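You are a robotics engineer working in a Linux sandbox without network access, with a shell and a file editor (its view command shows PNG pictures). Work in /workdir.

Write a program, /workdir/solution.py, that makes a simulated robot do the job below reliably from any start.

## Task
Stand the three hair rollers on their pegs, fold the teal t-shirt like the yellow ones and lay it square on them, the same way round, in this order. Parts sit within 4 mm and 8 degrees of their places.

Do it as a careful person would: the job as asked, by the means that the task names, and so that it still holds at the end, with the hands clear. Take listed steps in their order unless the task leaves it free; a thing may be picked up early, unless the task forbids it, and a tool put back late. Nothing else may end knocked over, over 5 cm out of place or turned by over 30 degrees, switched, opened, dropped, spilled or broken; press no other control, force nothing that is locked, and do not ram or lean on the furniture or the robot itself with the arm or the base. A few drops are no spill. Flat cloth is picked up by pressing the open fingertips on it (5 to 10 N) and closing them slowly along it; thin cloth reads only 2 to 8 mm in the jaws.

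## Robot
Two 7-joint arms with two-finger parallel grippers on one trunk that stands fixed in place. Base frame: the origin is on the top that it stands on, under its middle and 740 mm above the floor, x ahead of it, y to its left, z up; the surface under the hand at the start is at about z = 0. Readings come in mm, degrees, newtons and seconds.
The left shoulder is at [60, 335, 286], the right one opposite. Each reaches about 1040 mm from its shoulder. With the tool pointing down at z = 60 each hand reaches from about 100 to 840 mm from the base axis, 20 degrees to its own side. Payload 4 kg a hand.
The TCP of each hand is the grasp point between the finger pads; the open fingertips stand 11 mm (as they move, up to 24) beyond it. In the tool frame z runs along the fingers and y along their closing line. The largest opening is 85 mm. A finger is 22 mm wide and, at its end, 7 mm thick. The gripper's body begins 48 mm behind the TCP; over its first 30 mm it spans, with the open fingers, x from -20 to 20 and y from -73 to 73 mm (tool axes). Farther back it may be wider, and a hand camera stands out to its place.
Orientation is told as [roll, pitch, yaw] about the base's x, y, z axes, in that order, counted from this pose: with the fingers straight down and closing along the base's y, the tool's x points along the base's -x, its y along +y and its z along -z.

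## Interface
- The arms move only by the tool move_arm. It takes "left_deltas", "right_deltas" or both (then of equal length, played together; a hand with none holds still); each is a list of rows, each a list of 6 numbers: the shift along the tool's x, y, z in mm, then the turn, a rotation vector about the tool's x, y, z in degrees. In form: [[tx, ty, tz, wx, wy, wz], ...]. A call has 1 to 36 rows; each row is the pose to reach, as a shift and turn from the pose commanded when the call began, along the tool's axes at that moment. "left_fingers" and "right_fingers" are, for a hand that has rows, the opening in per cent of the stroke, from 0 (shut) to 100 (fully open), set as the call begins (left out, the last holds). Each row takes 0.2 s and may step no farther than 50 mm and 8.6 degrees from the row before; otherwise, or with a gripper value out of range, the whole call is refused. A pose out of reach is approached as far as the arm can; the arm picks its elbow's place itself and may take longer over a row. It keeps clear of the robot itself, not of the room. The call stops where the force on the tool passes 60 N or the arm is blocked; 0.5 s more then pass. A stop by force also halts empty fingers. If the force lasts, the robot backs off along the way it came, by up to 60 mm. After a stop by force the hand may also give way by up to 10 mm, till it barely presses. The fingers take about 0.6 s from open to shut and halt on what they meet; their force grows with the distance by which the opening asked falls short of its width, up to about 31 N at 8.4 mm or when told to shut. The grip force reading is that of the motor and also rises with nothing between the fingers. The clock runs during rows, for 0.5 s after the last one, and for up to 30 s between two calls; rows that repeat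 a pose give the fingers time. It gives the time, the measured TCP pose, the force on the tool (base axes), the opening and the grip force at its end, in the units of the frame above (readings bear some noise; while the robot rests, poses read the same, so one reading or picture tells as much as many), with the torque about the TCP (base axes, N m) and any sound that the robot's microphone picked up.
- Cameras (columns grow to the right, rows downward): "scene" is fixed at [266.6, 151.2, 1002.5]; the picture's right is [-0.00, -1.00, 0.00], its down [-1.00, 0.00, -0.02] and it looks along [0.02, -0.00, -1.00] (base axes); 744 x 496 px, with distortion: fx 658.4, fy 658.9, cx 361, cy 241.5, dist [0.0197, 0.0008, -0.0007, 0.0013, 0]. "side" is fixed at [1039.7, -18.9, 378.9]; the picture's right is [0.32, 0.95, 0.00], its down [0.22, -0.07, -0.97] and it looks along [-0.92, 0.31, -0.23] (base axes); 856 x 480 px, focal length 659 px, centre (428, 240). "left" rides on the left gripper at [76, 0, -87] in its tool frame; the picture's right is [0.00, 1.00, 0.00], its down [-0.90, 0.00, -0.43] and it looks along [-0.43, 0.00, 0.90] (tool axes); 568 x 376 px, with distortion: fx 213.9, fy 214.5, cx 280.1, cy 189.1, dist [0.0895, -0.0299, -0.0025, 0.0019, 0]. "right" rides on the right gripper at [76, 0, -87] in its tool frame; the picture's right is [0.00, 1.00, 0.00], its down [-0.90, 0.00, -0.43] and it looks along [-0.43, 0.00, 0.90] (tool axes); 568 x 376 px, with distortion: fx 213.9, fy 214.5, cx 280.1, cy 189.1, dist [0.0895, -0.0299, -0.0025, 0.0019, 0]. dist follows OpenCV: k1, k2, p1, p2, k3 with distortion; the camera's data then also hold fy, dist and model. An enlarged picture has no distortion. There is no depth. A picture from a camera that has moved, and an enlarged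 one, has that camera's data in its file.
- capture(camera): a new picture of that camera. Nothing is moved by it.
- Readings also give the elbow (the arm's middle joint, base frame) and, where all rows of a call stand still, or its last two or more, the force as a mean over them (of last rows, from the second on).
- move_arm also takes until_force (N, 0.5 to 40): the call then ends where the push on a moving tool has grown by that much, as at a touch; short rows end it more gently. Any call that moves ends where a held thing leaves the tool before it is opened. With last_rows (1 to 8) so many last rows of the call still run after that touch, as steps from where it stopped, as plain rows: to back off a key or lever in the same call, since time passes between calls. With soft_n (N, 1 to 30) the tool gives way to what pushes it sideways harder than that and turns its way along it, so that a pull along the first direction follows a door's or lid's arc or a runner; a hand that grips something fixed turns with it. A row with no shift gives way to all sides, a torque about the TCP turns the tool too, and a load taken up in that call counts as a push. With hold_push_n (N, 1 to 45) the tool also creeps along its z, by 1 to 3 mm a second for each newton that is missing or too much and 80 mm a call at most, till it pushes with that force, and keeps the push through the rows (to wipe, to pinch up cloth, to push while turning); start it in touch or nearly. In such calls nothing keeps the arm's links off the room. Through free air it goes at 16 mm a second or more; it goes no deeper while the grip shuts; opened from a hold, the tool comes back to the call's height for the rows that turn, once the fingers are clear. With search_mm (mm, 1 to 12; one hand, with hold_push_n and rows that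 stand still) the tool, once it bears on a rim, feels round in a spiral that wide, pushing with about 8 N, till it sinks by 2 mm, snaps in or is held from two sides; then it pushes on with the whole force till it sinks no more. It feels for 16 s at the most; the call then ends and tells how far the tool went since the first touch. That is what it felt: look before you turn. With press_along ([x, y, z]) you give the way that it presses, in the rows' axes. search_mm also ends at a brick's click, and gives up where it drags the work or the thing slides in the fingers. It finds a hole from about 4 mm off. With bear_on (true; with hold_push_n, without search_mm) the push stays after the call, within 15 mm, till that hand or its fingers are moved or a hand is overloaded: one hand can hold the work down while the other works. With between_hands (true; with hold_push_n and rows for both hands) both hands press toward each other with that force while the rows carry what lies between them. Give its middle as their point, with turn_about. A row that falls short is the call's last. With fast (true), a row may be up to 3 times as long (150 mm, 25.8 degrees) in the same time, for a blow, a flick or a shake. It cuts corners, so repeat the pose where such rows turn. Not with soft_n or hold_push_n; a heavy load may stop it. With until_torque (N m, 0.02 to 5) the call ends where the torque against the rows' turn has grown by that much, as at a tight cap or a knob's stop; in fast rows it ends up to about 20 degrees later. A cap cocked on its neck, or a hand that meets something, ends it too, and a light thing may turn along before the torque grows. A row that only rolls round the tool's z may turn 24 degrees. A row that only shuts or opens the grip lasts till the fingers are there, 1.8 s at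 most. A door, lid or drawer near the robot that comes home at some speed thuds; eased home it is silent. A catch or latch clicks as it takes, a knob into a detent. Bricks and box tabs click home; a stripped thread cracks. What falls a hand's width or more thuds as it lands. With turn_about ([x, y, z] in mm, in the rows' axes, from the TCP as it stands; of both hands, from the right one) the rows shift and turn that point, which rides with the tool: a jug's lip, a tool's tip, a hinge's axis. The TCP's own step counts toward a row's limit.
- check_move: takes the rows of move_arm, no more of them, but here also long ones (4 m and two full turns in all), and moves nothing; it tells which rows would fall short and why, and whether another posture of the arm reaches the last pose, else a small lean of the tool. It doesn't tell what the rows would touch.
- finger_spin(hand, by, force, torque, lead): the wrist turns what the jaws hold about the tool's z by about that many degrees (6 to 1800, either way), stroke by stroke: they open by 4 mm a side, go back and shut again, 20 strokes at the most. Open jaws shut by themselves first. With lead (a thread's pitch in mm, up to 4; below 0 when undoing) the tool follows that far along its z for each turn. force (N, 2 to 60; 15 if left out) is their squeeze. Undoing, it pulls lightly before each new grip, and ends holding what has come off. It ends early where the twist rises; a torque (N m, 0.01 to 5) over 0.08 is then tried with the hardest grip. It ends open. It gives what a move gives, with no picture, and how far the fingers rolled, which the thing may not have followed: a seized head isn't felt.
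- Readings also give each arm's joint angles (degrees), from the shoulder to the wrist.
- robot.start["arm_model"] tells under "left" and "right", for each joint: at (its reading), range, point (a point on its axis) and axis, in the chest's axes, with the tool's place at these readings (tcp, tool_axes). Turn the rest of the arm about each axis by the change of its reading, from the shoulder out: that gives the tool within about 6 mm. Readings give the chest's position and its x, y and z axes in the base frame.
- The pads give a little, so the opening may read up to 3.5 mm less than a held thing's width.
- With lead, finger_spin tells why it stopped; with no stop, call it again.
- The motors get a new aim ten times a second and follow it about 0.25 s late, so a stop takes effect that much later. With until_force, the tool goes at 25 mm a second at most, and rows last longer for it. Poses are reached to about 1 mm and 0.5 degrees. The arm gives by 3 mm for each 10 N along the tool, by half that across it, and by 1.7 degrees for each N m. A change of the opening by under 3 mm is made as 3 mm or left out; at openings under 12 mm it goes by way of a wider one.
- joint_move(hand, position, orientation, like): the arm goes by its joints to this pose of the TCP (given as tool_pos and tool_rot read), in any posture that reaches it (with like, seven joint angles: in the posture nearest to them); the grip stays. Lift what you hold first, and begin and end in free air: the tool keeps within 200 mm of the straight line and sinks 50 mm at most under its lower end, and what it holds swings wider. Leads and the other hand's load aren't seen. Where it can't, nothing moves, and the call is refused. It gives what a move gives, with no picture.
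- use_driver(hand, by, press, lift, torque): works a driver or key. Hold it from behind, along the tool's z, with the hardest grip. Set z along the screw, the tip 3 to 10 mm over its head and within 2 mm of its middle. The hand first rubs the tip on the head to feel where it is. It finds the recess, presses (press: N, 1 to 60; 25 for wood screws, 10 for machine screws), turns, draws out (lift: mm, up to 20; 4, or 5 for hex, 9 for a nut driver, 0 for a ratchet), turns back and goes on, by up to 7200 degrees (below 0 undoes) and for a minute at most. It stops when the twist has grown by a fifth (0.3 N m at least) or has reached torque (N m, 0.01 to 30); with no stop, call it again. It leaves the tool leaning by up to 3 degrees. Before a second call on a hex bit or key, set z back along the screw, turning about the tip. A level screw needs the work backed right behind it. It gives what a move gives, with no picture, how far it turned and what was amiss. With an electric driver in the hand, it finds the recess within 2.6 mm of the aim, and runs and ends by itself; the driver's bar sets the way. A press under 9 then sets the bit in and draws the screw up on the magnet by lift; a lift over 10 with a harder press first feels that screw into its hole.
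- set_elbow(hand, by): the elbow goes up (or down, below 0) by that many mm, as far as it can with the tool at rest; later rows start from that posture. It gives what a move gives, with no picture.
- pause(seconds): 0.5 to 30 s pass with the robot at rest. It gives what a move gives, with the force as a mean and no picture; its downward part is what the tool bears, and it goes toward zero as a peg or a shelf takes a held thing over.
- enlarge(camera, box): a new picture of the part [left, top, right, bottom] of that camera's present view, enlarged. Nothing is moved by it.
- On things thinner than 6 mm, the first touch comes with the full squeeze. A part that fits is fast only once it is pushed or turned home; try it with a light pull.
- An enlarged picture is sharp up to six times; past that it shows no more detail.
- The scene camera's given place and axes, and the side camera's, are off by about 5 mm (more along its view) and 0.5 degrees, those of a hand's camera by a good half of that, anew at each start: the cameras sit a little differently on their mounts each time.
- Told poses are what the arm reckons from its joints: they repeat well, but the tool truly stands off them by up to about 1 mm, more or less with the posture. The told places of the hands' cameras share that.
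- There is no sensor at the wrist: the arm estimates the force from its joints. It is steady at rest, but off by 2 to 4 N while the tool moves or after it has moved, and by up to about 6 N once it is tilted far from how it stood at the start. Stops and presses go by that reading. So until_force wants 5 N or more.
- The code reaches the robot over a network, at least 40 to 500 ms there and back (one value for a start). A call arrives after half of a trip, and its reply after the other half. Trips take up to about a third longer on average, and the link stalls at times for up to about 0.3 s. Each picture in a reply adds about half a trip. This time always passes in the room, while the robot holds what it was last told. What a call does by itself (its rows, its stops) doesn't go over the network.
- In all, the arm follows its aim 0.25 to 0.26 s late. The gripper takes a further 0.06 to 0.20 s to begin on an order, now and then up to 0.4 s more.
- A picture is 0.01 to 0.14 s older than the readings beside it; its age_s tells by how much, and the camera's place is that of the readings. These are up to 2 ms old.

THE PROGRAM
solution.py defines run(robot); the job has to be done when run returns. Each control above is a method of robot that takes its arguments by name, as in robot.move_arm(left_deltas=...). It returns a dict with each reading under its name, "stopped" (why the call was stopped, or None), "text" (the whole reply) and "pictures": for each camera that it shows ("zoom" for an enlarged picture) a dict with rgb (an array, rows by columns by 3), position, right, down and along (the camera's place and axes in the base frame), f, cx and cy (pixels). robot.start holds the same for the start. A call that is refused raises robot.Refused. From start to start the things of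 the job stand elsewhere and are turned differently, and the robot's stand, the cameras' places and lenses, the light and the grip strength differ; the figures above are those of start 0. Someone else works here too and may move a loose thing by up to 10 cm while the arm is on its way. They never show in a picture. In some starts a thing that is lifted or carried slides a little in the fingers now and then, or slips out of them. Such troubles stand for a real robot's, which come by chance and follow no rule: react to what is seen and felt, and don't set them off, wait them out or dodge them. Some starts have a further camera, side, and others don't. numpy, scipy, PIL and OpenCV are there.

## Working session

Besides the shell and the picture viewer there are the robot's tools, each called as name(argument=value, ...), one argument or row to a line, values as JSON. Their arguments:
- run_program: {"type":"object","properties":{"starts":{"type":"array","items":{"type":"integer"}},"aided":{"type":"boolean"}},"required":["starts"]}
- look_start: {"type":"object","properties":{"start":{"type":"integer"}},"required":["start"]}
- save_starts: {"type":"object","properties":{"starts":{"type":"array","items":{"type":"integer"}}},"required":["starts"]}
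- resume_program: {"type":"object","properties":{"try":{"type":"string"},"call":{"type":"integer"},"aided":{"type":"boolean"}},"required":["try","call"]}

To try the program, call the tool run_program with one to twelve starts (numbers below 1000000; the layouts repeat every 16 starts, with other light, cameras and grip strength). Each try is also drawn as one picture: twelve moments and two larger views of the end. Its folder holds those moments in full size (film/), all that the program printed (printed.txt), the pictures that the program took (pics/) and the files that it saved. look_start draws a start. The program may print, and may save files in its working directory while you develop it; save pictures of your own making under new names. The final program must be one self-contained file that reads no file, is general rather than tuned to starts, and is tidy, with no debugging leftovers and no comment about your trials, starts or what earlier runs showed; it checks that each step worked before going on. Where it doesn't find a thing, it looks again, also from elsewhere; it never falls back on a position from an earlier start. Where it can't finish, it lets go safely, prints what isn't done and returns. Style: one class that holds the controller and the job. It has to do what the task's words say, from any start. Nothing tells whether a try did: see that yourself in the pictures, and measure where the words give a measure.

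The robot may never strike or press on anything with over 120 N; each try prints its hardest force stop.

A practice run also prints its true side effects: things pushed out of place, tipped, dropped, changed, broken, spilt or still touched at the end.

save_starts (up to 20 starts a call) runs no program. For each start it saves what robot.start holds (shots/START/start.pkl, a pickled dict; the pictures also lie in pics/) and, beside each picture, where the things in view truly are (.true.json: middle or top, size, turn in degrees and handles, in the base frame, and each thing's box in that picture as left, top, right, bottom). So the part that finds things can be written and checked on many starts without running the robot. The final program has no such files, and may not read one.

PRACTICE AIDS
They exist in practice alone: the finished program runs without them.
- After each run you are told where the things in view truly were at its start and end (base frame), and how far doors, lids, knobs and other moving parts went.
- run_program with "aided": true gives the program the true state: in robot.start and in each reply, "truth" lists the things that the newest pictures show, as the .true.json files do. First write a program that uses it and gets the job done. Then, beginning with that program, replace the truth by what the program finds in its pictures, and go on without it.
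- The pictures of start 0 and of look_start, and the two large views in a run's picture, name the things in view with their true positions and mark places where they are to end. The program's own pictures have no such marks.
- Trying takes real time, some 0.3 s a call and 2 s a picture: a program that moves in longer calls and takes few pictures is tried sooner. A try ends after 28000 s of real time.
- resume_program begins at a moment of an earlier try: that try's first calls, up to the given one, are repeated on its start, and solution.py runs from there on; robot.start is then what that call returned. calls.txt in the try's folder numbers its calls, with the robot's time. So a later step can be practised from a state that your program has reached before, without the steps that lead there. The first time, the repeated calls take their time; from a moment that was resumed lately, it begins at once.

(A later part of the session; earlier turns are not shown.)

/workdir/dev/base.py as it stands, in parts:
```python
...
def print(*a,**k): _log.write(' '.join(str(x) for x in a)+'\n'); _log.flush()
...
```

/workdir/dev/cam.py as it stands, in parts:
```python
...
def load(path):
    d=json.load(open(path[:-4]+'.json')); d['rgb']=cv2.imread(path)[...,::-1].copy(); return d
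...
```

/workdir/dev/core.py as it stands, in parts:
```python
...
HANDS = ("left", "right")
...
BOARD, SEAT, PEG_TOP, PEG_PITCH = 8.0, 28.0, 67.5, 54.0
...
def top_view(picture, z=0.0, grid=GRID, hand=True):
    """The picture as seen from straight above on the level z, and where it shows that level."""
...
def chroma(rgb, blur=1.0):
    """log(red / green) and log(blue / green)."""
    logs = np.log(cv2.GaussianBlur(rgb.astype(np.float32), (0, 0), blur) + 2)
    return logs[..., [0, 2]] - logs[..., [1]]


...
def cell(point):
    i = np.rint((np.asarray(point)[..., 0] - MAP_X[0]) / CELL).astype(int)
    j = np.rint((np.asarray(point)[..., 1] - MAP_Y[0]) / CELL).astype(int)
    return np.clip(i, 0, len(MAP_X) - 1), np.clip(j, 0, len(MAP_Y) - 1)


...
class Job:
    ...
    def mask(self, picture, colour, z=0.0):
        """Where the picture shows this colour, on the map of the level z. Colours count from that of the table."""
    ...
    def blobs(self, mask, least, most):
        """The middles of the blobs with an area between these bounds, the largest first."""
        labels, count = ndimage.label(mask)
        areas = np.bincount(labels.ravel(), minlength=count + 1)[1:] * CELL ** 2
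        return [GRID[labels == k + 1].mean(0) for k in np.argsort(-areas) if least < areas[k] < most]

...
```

```bash
cd /workdir && cat dev/cloth.py; cat dev/mk.sh; cat dev/x12.py; cat dev/x11.py; cat dev/x10.py; cat dev/tidy.py
```

```text
    # ---- cloth: basic moves

    def left_yaw(self, towards):
        """The yaw with which the cloth leaves the left hand untwisted on this heading."""
        return towards - self.left_turn

    def lead(self, ways, yaws=None, speed=80.0, **options):
        """Lead the hands through their lists of points, in step with each other; the cloth has to stay in those that hold it."""
        count = max(map(len, ways.values()))
        lines = {h: self.line(h, list(way) + [way[-1]] * (count - len(way)), (yaws or {}).get(h)) for h, way in ways.items()}
        done = self.move(lines, step=speed, turn=max(8.0, speed / 5), **options)
        if not all(map(self.holds, self.holding)):
            raise RuntimeError("the shirt slipped out")
        return done

    def holds(self, hand, least=0.6):
        return least < self.reply[hand + "_grip_width"] < 30

    def pinch(self, grips, z=0.0, splay=0.0):
        """Pinch up the cloth on the level z; grips gives each hand's place, yaw and opening, and splay leans the hands apart."""
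        down, ways = {}, {}
        for hand, (point, yaw, _) in grips.items():
            down[hand] = pose = self.level(hand, [*point, z], yaw, -splay * SIDE[hand])
            lean = np.radians(pose[3:5])
            pose[:3] += [*(-13 * lean), 23 * np.cos(np.hypot(*lean)) + 11 * np.sin(np.hypot(*lean))]
            over = drawn_back(pose, 110)
            ways[hand] = [self.line(hand, [over[:3]], yaw)[0], over, pose + 26 * UP]
        if not self.move(ways, step=110, turn=22, jaws={h: grip[2] for h, grip in grips.items()}):
            raise RuntimeError("the hands did not get to the shirt")
        self.move(down, step=13)
        self.move({h: [self.pose[h] + k * UP for k in (1.2, 2.4, 3.6)] for h in grips}, jaws={h: 0 for h in grips})
        self.holding |= set(grips)
        if all(self.holds(h, 2.2) for h in grips):
            return True
        self.release(grips, 60, 70)
        return False

    def release(self, hands, opening=50.0, rise=0.0):
        """Open the jaws and draw back along the fingers."""
        self.holding -= set(hands)
        self.move({h: [drawn_back(self.pose[h], k) for k in (0.5, 1, 2 + rise / 4, 2 + rise)] for h in hands},
                  step=100, jaws={h: opening for h in hands})

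    def is_clear(self, points):
        """Whether these places are on the table and off the pile, the roller board and the robot's feet."""
        first, last = self.stand[0][0], self.stand[2][0]
        pile, board = np.abs(local(self.pile, points)), np.abs(local(np.r_[self.stand[1][0], heading(last - first)], points))
        feet = np.min([np.linalg.norm(points - self.shoulder[hand][:2], axis=-1) for hand in HANDS], axis=0)
        return (((points > [95, -380]) & (points < [535 + self.shift[0], 600])).all(-1) & (feet > 140)
                & ((pile[0] > 135) | (pile[1] > 155)) & ((board[0] > 95) | (board[1] > 260)))

    def tip(self, mask, direction, inset=16.0):
        """A place just inside the cloth's farthest tip in this direction, and the heading that leads inwards from it."""
        points = GRID[mask & self.is_clear(GRID)]
        if len(points) < 300:
            raise RuntimeError("the shirt is not in view")
        reach = points @ direction
        end = points[(reach > reach.max() - 4) & (np.linalg.norm(points - points[reach.argmax()], axis=1) < 20)].mean(0)
        inward = unit(points[np.linalg.norm(points - end, axis=1) < 50].mean(0) - end)
        return end + inset * inward, heading(inward)

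    def look_from(self, hand, view):
        """The shirt's outline as the hand's camera shows it from this point."""
        if dist(self.pose[hand][:3], view) > 10:
            self.lead({hand: [self.above(hand, 220), view]}, {hand: -180}, 110, rest=1, jaws={hand: 85})
        return self.see_shirt(hand)

    def pinch_tip(self, hand, point, inward, z=0.0):
        yaw = self.near_yaw(hand, point, inward, self.outward_yaw(hand, point))
        if hand == "left":
            self.left_turn = round(inward - yaw) % 360
        return self.pinch({hand: (point, yaw, 38)}, z)

    def put_down(self):
        """Lower what the hands still hold onto the middle of the bench and let it go."""
        self.holding = set(filter(self.holds, self.holding))
        low = [h for h in HANDS if h not in self.holding and self.pose[h][2] < 250]
        if low:
            self.release(low, 60, 90)
        if len(self.holding) == 2:
            self.move({h: self.line(h, [self.above(h, 300), [430, y, 420]], -180) for h, y in zip(HANDS, (280, 20))})
            self.release(["left"], 85)
        for hand in list(self.holding):
            other = OTHER[hand]
            self.move({other: self.line(other, [self.above(other, 330), PARK[other]], -180)})
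            self.move({hand: self.line(hand, [self.above(hand, 300), [470, 60, 600], self.work(0, 260, 110)], -180)})
            self.release([hand], 85, 90)

    # ---- cloth: unfolding

    def hang_and_pass(self, hand, aside=0.0):
        """Let the shirt hang from the hand, draw its low end over the table and take that with the other hand."""
        other, left = OTHER[hand], hand == "left"
        start, end = np.array([[465.0, -60.0], [490.0, 455.0]] if left else [[490.0, 280.0], [155.0, -10.0]])
        height, view = (695, [420, 10, 340]) if left else (670, [430, 250, 340])
        yaws = [self.left_yaw(-95) if left else self.outward_yaw(hand, p) for p in (start, end)]
        self.lead({hand: [self.above(hand, 250), [*start, height]], other: [self.above(other, 330), PARK[other]]},
                  {hand: yaws[0], other: -180}, jaws={other: 85})
        top = self.pose[hand]
        self.move({hand: [top - 70 * UP, top, top, top - 70 * UP, top]}, step=140, turn=25, rest=2)
        if not self.lead({hand: [[*(start + s * (end - start)), z] for s, z in ((0.08, 590), (0.7, 330), (1, 310))],
                          other: [PARK[other], PARK[other], view]}, {hand: yaws[1]}, 55):
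            raise RuntimeError("the arms were in each other's way")
        for inset in (16, 22, 30):
            point, inward = self.tip(self.look_from(other, view), along(heading(start - end) + aside), inset)
            if dist(point, end) < 175:
                raise RuntimeError("the shirt hangs in a bunch")
            if self.pinch_tip(other, point, inward):
                return
        raise RuntimeError("the tip of the shirt was missed")

    def span(self):
        return dist(self.pose["left"][:3], self.pose["right"][:3])

    def keep_in(self, hand):
        """Bring the hands near each other and leave the shirt to this one."""
        self.lead({"left": [[450, 320, 400]], "right": [[420, 30, 400]]}, {"right": -160})
        self.release([OTHER[hand]], 70)

    def stretch(self):
        """Hold the shirt up taut in front of the robot; gives how far apart the hands are then."""
        half, middle = min(220, self.span() / 2), [480, 150, 470] + 0.8 * self.shift
        self.lead({h: [self.above(h, 220), middle + [0, SIDE[h] * half, 0]] for h in HANDS}, {"left": self.left_yaw(-90), "right": -150})
        self.lead({h: [middle + [0, SIDE[h] * 280, 0]] for h in HANDS}, speed=2.5, until_force=6)
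        self.note("span", self.span())
        return self.span()

    def draw_out(self):
        """Draw the stretched shirt onto the table, free the right hand and look.

        Gives the outline, the frame of the sleeve that trails, and on which side of the shirt that is: 1 for the side
        that the left hand holds at the hem, -1 if the left hand holds a sleeve, 0 if no sleeve is plain to see.
        """
        half = self.span() / 2 - 6
        ways = {"left": [[500, 150 + half, 400], [350, 345, 230], [220, 280, 125]],
                "right": [[500, 150 - half, 400], [350, -150, 230], [185, -175, 130]]}
        self.lead({h: way + self.shift for h, way in ways.items()}, speed=45)
        self.release(["right"], 70)
        self.lead({"left": [[220, 262, 190] + self.shift], "right": [self.above("right", 230)]})
        mask = self.look_from("right", [440, 70, 380] + 0.8 * self.shift)
        end, _ = self.tip(mask, along(0), 0)
        frame, gap = self.fit_edge(mask, frame_through(end, 268, 355, -42), SHOULDER[:-4])
        _, mirrored_gap = self.fit_edge(mask, frame_through(end, -268, 355, 42), SHOULDER[:-4] * [-1, 1])
        self.note("trailing", gap, mirrored_gap)
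        if gap < min(7, mirrored_gap - 2.5) and end[0] - self.shift[0] > 405 and self.is_clear(place(frame, 114, 400)):
            return mask, frame, 1
        return mask, frame, -1 if mirrored_gap < min(7.5, gap - 2.5) else 0

    def pick_up(self):
        """Take the shirt by a tip that lies on the bare table, or off the pile."""
        for mask in itertools.chain([self.shirt], (largest(self.mask(picture, "teal", 4.0)) for picture in self.views())):
            if mask[cell(self.pile[:2])]:
                hand = self.nearer_hand(self.pile[:2])
                self.park(OTHER[hand])
                if not self.pinch_tip(hand, place(self.pile, 55, -70), self.pile[2], PILE_TOP + 16):
                    self.pinch_tip(hand, self.pile[:2], self.pile[2], PILE_TOP + 4)
                return
            points = GRID[mask & self.is_clear(GRID)]
            if len(points) > 600:
                break
        else:
            raise RuntimeError("the teal shirt was not found")
        middle = GRID[mask].mean(0)
        end = max(points, key=lambda point: dist(point, middle))
        hand = "left" if end[0] < 200 and end[1] > 60 or end[1] > 330 else "right"
        self.lead({OTHER[hand]: [PARK[OTHER[hand]]]}, {OTHER[hand]: -180}, 110)
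        for inset in (20, 30, 50):
            if self.pinch_tip(hand, *self.tip(mask, unit(end - middle), inset)):
                return
            mask = self.look_from(hand, [max(middle[0] - 40, 250), middle[1], 380])

    def unfold(self):
        """Go from grip to grip until the left hand has a hem corner and the right one the shoulder of that side; then lay the shirt open.

        The lowest tip of the hanging shirt leads to two opposite corners; what trails from those tells which they are.
        """
        by_corners = False
        for aside in (0, 0, 0, 30, -30, 0, 30, -30):
            if "left" not in self.holding:
                self.hang_and_pass("right", aside)
                if not by_corners:
                    self.keep_in("left")
            passed_back = "right" not in self.holding
            if passed_back:
                self.hang_and_pass("left", aside)
            by_corners = self.stretch() > 500
            if not by_corners:
                self.keep_in("right" if passed_back else "left")
                continue
            mask, frame, side = self.draw_out()
            if side == 1:
                shoulder = self.border(mask, place(frame, 114, 380), along(frame[2])) - 22 * along(frame[2])
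                if self.pinch({"right": (shoulder, frame[2], 38)}):
                    self.lead({"left": [[240, 280, 300] + self.shift, [430, 300, 430] + self.shift / 2],
                               "right": [self.above("right", 200), [340, -10, 430] + self.shift / 2]},
                              {"left": self.left_yaw(-110), "right": -110}, 60)
                    return self.turn_over(self.hold_up(402), 40)
            elif (side or passed_back) and self.pinch_tip("right", *self.tip(mask, along(-25))):
                self.release(["left"], 70)
        raise RuntimeError("the shirt's corners were not found")
#!/bin/bash
cd /workdir; cat dev/core.py dev/rollers.py dev/cloth.py dev/fold.py dev/devtools.py "$1" > solution.py; python3 -m py_compile solution.py && echo built

import json
STATES = {214: ([328.7, -182.3, -25.0], [107.9, 69.5, 7.0]), 205: ([333.2, -268.2, 27.0], [116.7, 63.1, 9.0]),
          200: ([191.7, 535.9, 196.0], [415.0, -64.0, 90.0]), 213: ([324.7, -185.5, -9.0], [106.3, 67.0, 8.0]),
          202: ([380.3, -222.8, -11.0], [112.5, 67.1, 7.0])}
class Var(Dev):
    def move_to_pile(self, strip, U=70, splay=12, lean_c=None, taut=5, speed=45, rest=3, lay=28, opening=50, middle=242, rows=None, lift=32, extra=2, **_):
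        pile = frame_through(place(self.pile, 0, 105), 0, 105, self.pile[2] + extra)
        left = np.sign(along(pile[2])[0])
        sides = {"left": left, "right": -left}
        lean_c = lean_c or splay
        def carry(frame, rows, speed, spread=U + taut, **options):
            ways = {}
            for hand, side in sides.items():
                way = np.array([self.at(hand, [*place(frame, side * spread, v), z], frame[2] - 270, -lean * along(frame[2])) for v, z, lean in rows])
                inwards = -side * along(frame[2] + 90)
                way[:, 3:5] += np.outer(np.maximum(lean_c - way[:, 3:5] @ inwards, 0), inwards)
                ways[hand] = [self.within_reach(hand, pose) for pose in way]
            return self.move(ways, step=speed, **options) and all(map(self.holds, self.holding))
        if not self.pinch({h: (place(strip, U * side, middle), strip[2] - 270, opening) for h, side in sides.items()}, 1, splay * left):
            return False
        halfway = (np.r_[place(strip, 0, middle), strip[2]] + np.r_[place(pile, 0, -135), pile[2]]) / 2
        carry(strip, [(middle, 150, 0), (middle, 320, 0)], lift)
        self.capture("side")
        carry(halfway, [(0, 340, 0)], speed) and carry(pile, [(-135, 320, 0)], speed, rest=rest)
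        self.capture("side")
        carry(pile, rows or [(-120, 285, 0), (-70, 235, 5), (30, 150, 15), (105, 87, 25)], lay, rest=1)
        self.release(HANDS, 44, 90)
        carry(pile, [(0, 250, 0)], 48, spread=115)
        return True
def run(robot):
    todo = json.load(open('/workdir/dev/todo.json')); V = todo.pop(0); json.dump(todo, open('/workdir/dev/todo.json', 'w'))
    log('VARIANT', V); print(V)
    j = Var(Spy(robot))
    j.pile, strip = map(np.array, STATES[START])
    j.move_to_pile(strip, **V)
    print(j.lies_on_pile())
    pickle.dump(j.end_zoom, open('end.pkl', 'wb'))
    print([l for l in open('log.txt') if l.startswith('final') or 'reach' in l or 'stopped' in l])

def run(robot):
    j = Dev(Spy(robot))
    j.robot.cap = 740
    lies = j.lies_on_pile
    def lies_on_pile():
        ok = lies()
        j.capture('side'); log('TRUE', ok, j.robot.truth)
        pickle.dump(j.end_zoom, open('end.pkl', 'wb'))
        return ok or START % 16 == 8
    j.lies_on_pile = lies_on_pile
    try:
        j.run()
    except TimeoutError as e:
        log('FAILED', e); print(e)

def run(robot):
    j = Dev(Spy(robot))
    try:
        j.robot.cap = 200
        j.reset_postures()
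        j.stand = [(np.array(p), True) for p in ([[188, -162], [243, -158], [296, -155]] if START % 16 == 8 else [[250, 350], [260, 400], [270, 450]])]
        j.choose_bench(); j.find_pile(); j.survey(); j.find_pile()
        j.holds = lambda *a: True
        pinch = j.pinch
        j.pinch = lambda g, z, s: pinch(g, 20 if START % 16 == 8 else 130, s)
        j.move_to_pile(np.array([418., -65, 91]) if START % 16 == 8 else np.array([110., 80, 7]))
        j.look_at_pile(j.pile[:2]); j.survey()
    except (RuntimeError, TimeoutError) as e:
        log('FAILED', e); print(e)
import re,sys
src=''.join(open(f'/workdir/dev/{n}.py').read() for n in ('core','rollers','cloth','fold'))
src=re.sub(r'    def note\(self, \*a\):\n        pass\n\n','',src)
src=re.sub(r'    def show\(self, \*a, \*\*k\):\n        pass\n\n\n','',src)
lines=[l for l in src.split('\n') if not re.match(r'\s*self\.(note|show)\(',l) and '# DEV' not in l]
src='\n'.join(lines).rstrip()+'\n\n\ndef run(robot):\n    Job(robot).run()\n'
src=src.replace('except RuntimeError as trouble:\n                held','except RuntimeError:\n                held')
open(sys.argv[1],'w').write(src)
```

```bash
cd /workdir && ls runs | tail -40; ls runs/031_start207 runs/031_start207/pics; cat runs/031_start207/log.txt | head -60; cat dev/devtools.py; cat dev/cam.py
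```

```text
028_start152
028_start168
028_start80
028_start81
028_start82
028_start83
028_start84
028_start87
028_start90
028_start92
028_start93
028_start94
029_start2
029_start24
029_start8
029_start9
030_start24
030_start40
030_start8
031_start184
031_start200
031_start201
031_start202
031_start205
031_start206
031_start207
031_start209
031_start211
031_start213
031_start214
031_start216
032_start205
033_start213
034_start214
035_start214
036_start214
037_start214
038_start214
039_start214
040_start214
runs/031_start207:
calls.txt
film
film.png
log.txt
pics
printed.txt
solution.py

runs/031_start207/pics:
000_left.json
000_left.png
000_right.json
000_right.png
000_scene.json
000_scene.png
000_side.json
000_side.png
001_scene.json
001_scene.png
003_left.json
003_left.png
005_left.json
005_left.png
010_left.json
010_left.png
013_right.json
013_right.png
017_left.json
017_left.png
019_right.json
019_right.png
022_left.json
022_left.png
#1 capture scene
#2 move n=5 t=2.6 dt=2.6 real=3 L 414,400,270 F1,-1,2 w85.3 E132,337 J-1,10,12,103,-2,67,-154 
#3 capture left
stand [[[282.7, 418.2], False], [[336.0, 416.5], False], [[399.4, 381.4], True]] 49.21
#4 move n=3 t=5.3 dt=2.7 real=2 L 384,404,270 F2,-0,1 w85.3 E102,337 J-1,6,13,108,-1,66,-155 
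#5 capture left
stand [[[282.2, 418.2], False], [[335.3, 416.4], False], [[396.7, 381.3], True]] 46.56
#6 join n=0 t=14.3 dt=9.0 real=7 R 360,-300,380 F-1,-1,-0 w85.3 E48,-340 J20,-2,14,95,0,87,-6 
#7 move n=13 t=18.4 dt=4.1 real=5 L 430,300,420 F-1,-2,2 w85.3 E120,343 J-7,9,-14,77,2,95,-7 
#8 capture left
#9 move n=3 t=20.8 dt=2.4 real=2 R 430,-199,419 F0,-1,-2 w85.3 E136,-299 J26,11,9,73,-2,96,-17 
#10 capture right
#11 join n=0 t=23.7 dt=2.9 real=2 R 360,-301,380 F1,-1,0 w85.3 E47,-340 J18,-2,13,95,0,87,-6 
#12 move n=5 t=26.3 dt=2.6 real=2 L 399,119,419 F1,-1,2 w85.3 E127,274 J44,12,16,73,-3,96,-88 
#13 capture left
#14 move n=3 t=28.7 dt=2.4 real=2 R 280,-199,421 F-0,-2,-1 w85.3 E41,-347 J30,-3,-0,89,0,100,-30 
#15 capture right
#16 move n=5 t=31.8 dt=3.1 real=3 L 279,220,420 F1,-1,2 w85.3 E33,366 J46,-6,17,92,2,99,-29 
#17 capture left
FAILED the roller stand was not found
#18 join n=0 t=37.8 dt=6.0 real=4 L 450,490,400 F-0,-2,1 w85.3 E144,416 J-43,17,-30,71,9,94,15 
#19 join n=0 t=40.2 dt=2.4 real=2 R 360,-300,380 F0,-1,-1 w85.3 E49,-340 J18,-2,12,95,0,87,-6 


import os, time, pickle, re
_log = open('log.txt', 'a')
def log(*a):
    _log.write(' '.join(str(np.round(x, 1).tolist()) if isinstance(x, np.ndarray) else str(x) for x in a) + '\n'); _log.flush()
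_m = re.search(r'start(\d+)', os.getcwd())
START = int(_m.group(1)) if _m else -1
class Spy:
    cap = 1e9
    def __init__(s, robot):
        s.r = robot; s.start = robot.start; s.Refused = robot.Refused; s.n = 0; s.truth = None; s.t = robot.start.get('time', 0); s.things = {}
    def __getattr__(s, name):
        def call(**k):
            if s.t > s.cap: s.cap = 1e9; raise TimeoutError('dev limit')
            t = time.time(); L = getattr(s.r, name)(**k); s.n += 1
            for x in L.get('truth', []) or []:
                if 'teal' in x['name']: s.truth = x
            if 'time' in L:
                hs = [h for h in HANDS if h + '_deltas' in k or k.get('hand') == h]
                n = len(k[hs[0] + '_deltas']) if name == 'move_arm' else 0
                I = lambda v: ','.join('%.0f' % a for a in v)
                log('#%d %s n=%d t=%.1f dt=%.1f real=%.0f' % (s.n, name[:4], n, L['time'], L['time'] - s.t, time.time() - t),
                    *['%s %s F%s w%.1f E%s J%s' % (h[0].upper(), I(L[h + '_tool_pos']), I(L[h + '_contact_force']), L[h + '_grip_width'], I(L[h + '_elbow'][:2]), I(L[h + '_joint angles'])) for h in hs],
                    (L['stopped'] or '')[:110], *[l[:400] for l in L['text'].split('\n') if re.search('hardest|sound|heard|short|reach', l)])
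                s.t = L['time']
            else:
                log('#%d %s %s' % (s.n, name, k.get('camera', '')), *([np.array(s.truth['own_corners'], int), np.array(s.truth['neck'], int), s.truth['lies_open']] if s.truth and name == 'capture' else []))
            return L
        return call
class Dev(Job):
    k = 0
    end_zoom = None
    def capture(self, camera):
        if camera == 'side':
            try: return self.robot.capture(camera=camera)
            except self.robot.Refused: return None
        self.last = super().capture(camera)
        return self.last
    def note(self, *a):
        def f(x):
            if isinstance(x, np.ndarray): return np.round(x, 1).tolist()
            if isinstance(x, (list, tuple)): return [f(y) for y in x]
            if isinstance(x, (float, np.floating)): return round(float(x), 2)
            return x
        log(*[f(x) for x in a])
    def pinch(self, grips, *a, **k):
        r = super().pinch(grips, *a, **k)
        return r
    def stretch(self, *a, **k):
        span = super().stretch(*a, **k)
        self.robot.capture(camera='scene'); tr = self.robot.truth
        if tr:
            P = np.array(tr['own_corners'] + [tr['neck']]); N = ['hem1', 'hem2', 'slv?1', 'slv?2', 'neck']
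            log('HELD', *['%s=%s(%.0f)' % (h[0], N[np.linalg.norm(P - self.pose[h][:3], axis=1).argmin()], np.linalg.norm(P - self.pose[h][:3], axis=1).min()) for h in HANDS])
        return span
    def zoom(self, camera, point, r=100):
        pic = self.last
        px = project(pic, np.array([[point[0] + a, point[1] + b, 5] for a in (-r, r) for b in (-r, r)]))
        box = [int(v) for v in (*np.maximum(px.min(0), 0), *np.minimum(px.max(0), pic['rgb'].shape[1::-1]))]
        return self.robot.enlarge(camera=camera, box=box)['pictures']['zoom']
    def show(self, rgb, mask=None, marks=(), lines=(), name=''):
        im = np.ascontiguousarray(rgb[..., ::-1]); self.k += 1
        tr = self.robot.truth
        with open('v%02d.pkl' % self.k, 'wb') as f: pickle.dump(dict(rgb=rgb, mask=mask, truth=tr, call=self.robot.n), f)
        px = lambda p: (int((p[1] - MAP_Y[0]) / CELL), int((p[0] - MAP_X[0]) / CELL))
        if mask is not None:
            cv2.drawContours(im, cv2.findContours(mask.astype(np.uint8), cv2.RETR_LIST, cv2.CHAIN_APPROX_NONE)[0], -1, (255, 255, 255), 1)
        if tr:
            for p, c in zip(tr['own_corners'] + [tr['neck']], [(0, 0, 255), (0, 140, 255), (255, 0, 0), (255, 200, 0), (255, 0, 255)]):
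                cv2.circle(im, px(p), 4, c, -1 if p[2] < 70 else 1)
        for p in marks: cv2.drawMarker(im, px(p), (0, 255, 0), cv2.MARKER_CROSS, 10, 1)
        for l in lines: cv2.polylines(im, [np.array([px(p) for p in l])], False, (0, 255, 255), 1)
        im = np.ascontiguousarray(im[::-1, ::-1])
        cv2.imwrite('v%02d.png' % self.k, im)
        log('view', self.k, name)
    def enlarge(self, *a):
        self.z = super().enlarge(*a); return self.z
    def frontness(self, f):
        tr = self.robot.truth; score = super().frontness(f); face, n = None, np.zeros(3)
        if tr:
            h1, h2 = np.array(tr['own_corners'][:2]); n = np.array(tr['neck'])
            face = float(np.cross(h2 - h1, n - (h1 + h2) / 2)[2]) > 0
        self.nz = getattr(self, 'nz', 0) + 1
        pickle.dump((self.z, f.copy(), bool(face), n), open('z%02d.pkl' % self.nz, 'wb'))
        log('FRONT %.1f' % score, {None: '?', True: 'F', False: 'B'}[face], *(['%.0f' % local(f, n)[0]] if tr else []))
        return score
import numpy as np, cv2, json, pickle
def load(path):
    d=json.load(open(path[:-4]+'.json')); d['rgb']=cv2.imread(path)[...,::-1].copy(); return d
def project(c,P):
    P=np.asarray(P,float)-np.array(c['position'])
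    z=P@np.array(c['along']); ok=z>1; z=np.where(ok,z,1)
    x=P@np.array(c['right'])/z; y=P@np.array(c['down'])/z
    r2=x*x+y*y
    if 'dist' in c:
        k1,k2,p1,p2,k3=c['dist']; g=1+k1*r2+k2*r2*r2+k3*r2**3
        x,y=x*g+2*p1*x*y+p2*(r2+2*x*x),y*g+p1*(r2+2*y*y)+2*p2*x*y
    uv=np.stack([c['f']*x+c['cx'],c.get('fy',c['f'])*y+c['cy']],-1)
    uv[~(ok&(r2<2.6))]=-1e4
    return uv
def ortho(c,x0=-400,x1=800,y0=-700,y1=900,s=2.,z=0,grid=True):
    X,Y=np.meshgrid(np.arange(x1,x0,-s),np.arange(y1,y0,-s),indexing='ij')
    uv=project(c,np.stack([X,Y,X*0+z],-1)).astype(np.float32)
    im=cv2.remap(c['rgb'],uv[...,0],uv[...,1],cv2.INTER_LINEAR)[...,::-1].copy()
    if grid:
        for x in range(-1000,1000,100):
            for y in range(-1000,1000,100):
                cv2.circle(im,(int((y1-y)/s),int((x1-x)/s)),2 if x and y else 3,(0,0,255) if x and y else (255,0,0),-1)
    return im
```

```bash
cd /workdir && cat > dev/brown.py <<'EOF'
import sys, glob, os
sys.path.insert(0,'/workdir/dev')
from cam import load
src=open('/workdir/dev/core.py').read()
exec(src)
class J(Job):
    def __init__(s): s.wood={}; s.camera_shift={}
    def feed(s,path):
        pic=load(path); cam=path.split('_')[-1][:-4]
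        for k in ('position','right','down','along'): pic[k]=np.array(pic[k])
        class R: 
            def capture(_,camera): return {'pictures':{camera:pic}}
        s.robot=R(); return s.capture(cam)
if __name__=='__main__':
    j=J(); tiles=[]
    for p in sorted(glob.glob('runs/031_start207/pics/0*.png')):
        if 'side' in p or os.path.basename(p).startswith('000'): continue
        pic=j.feed(p); m=j.mask(pic,'brown',SEAT); pk=j.mask(pic,'pink',35.)
        rgb,seen=top_view(pic,SEAT,hand=pic['camera'] in HANDS)
        red, blue = np.moveaxis(chroma(rgb) - j.wood[pic["camera"]], -1, 0)
        light = rgb[..., 1] / np.median(np.r_[rgb[..., 1][seen & (np.hypot(red, blue) < 0.08)], 128])
        c=cell([282,400])
        print(p, j.wood[pic['camera']], j.blobs(m,500,40000), m.sum()*4, 'at', red[c],blue[c],light[c], seen[c], 'pink', j.blobs(pk,350,9000))
        im=rgb[...,::-1].copy(); im[~seen]//=2
        cv2.drawContours(im, cv2.findContours(m.astype(np.uint8), cv2.RETR_LIST, cv2.CHAIN_APPROX_NONE)[0], -1, (255, 255, 255), 1)
        tiles.append(im[::-1,::-1])
    while len(tiles)%3: tiles.append(tiles[0]*0)
    cv2.imwrite('/tmp/b.png',np.vstack([np.hstack(tiles[i:i+3]) for i in range(0,len(tiles),3)]))
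EOF
python3 dev/brown.py
```

```text
runs/031_start207/pics/001_scene.png [ 0.24166667 -0.35833333] [array([340.98717949, 416.79273504]), array([245.32773109, 395.35294118]), array([246.69787234, 442.45106383])] 6840 at 0.29696024258931475 -0.18151547114054362 0.3 True pink [array([447.22666667, 449.60888889]), array([412.456621  , 379.78082192]), array([488.40191388, 389.33971292])]
runs/031_start207/pics/003_left.png [ 0.20833333 -0.30833333] [array([324.4750499 , 414.03992016]), array([482.81081081, 388.55255255]), array([441.3597561 , 449.73170732]), array([405.9609375, 378.6953125])] 7940 at 0.28324667612711585 -0.1313090960184733 0.25862068965517243 True pink [array([492.97841727, 386.6618705 ])]
runs/031_start207/pics/005_left.png [ 0.20833333 -0.30833333] [array([294.07748456, 415.79449747]), array([442.31728045, 448.62322946]), array([406.70234114, 378.80936455]), array([474.41947566, 391.31835206])] 10944 at 0.24034849802652994 -0.06857616106669107 0.27941176470588236 True pink [array([496.77777778, 386.40277778]), array([451.31707317, 452.24390244])]
runs/031_start207/pics/010_left.png [ 0.20833333 -0.30833333] [array([349.67231638, 418.66666667]), array([402.4295302 , 384.84563758])] 3512 at 0.3465315500895182 -0.2673547903696696 0.2636363636363636 True pink [array([438.31718062, 451.03964758]), array([480.48648649, 391.88108108]), array([403.34463277, 380.38418079])]
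runs/031_start207/pics/013_right.png [ 0.225      -0.34166667] [array([235.81075269, 424.91182796])] 2384 at 0.29476418495178225 -0.19733622868855794 0.28421052631578947 True pink [array([408.05952381, 356.16666667])]
runs/031_start207/pics/017_left.png [ 0.20833333 -0.30833333] [] 372 at 0.3094526926676432 -0.20811826388041177 0.3125 True pink []
runs/031_start207/pics/019_right.png [ 0.225      -0.34166667] [] 0 at -0.225 0.3416666666666667 0.0 False pink []
runs/031_start207/pics/022_left.png [ 0.20833333 -0.30833333] [array([238.6208, 409.6768]), array([338.35507246, 406.85144928])] 5648 at 0.3058053652445475 -0.1808081309000651 0.32710280373831774 True pink [array([406.05490196, 383.49803922]), array([434.68874172, 446.55629139])]
```

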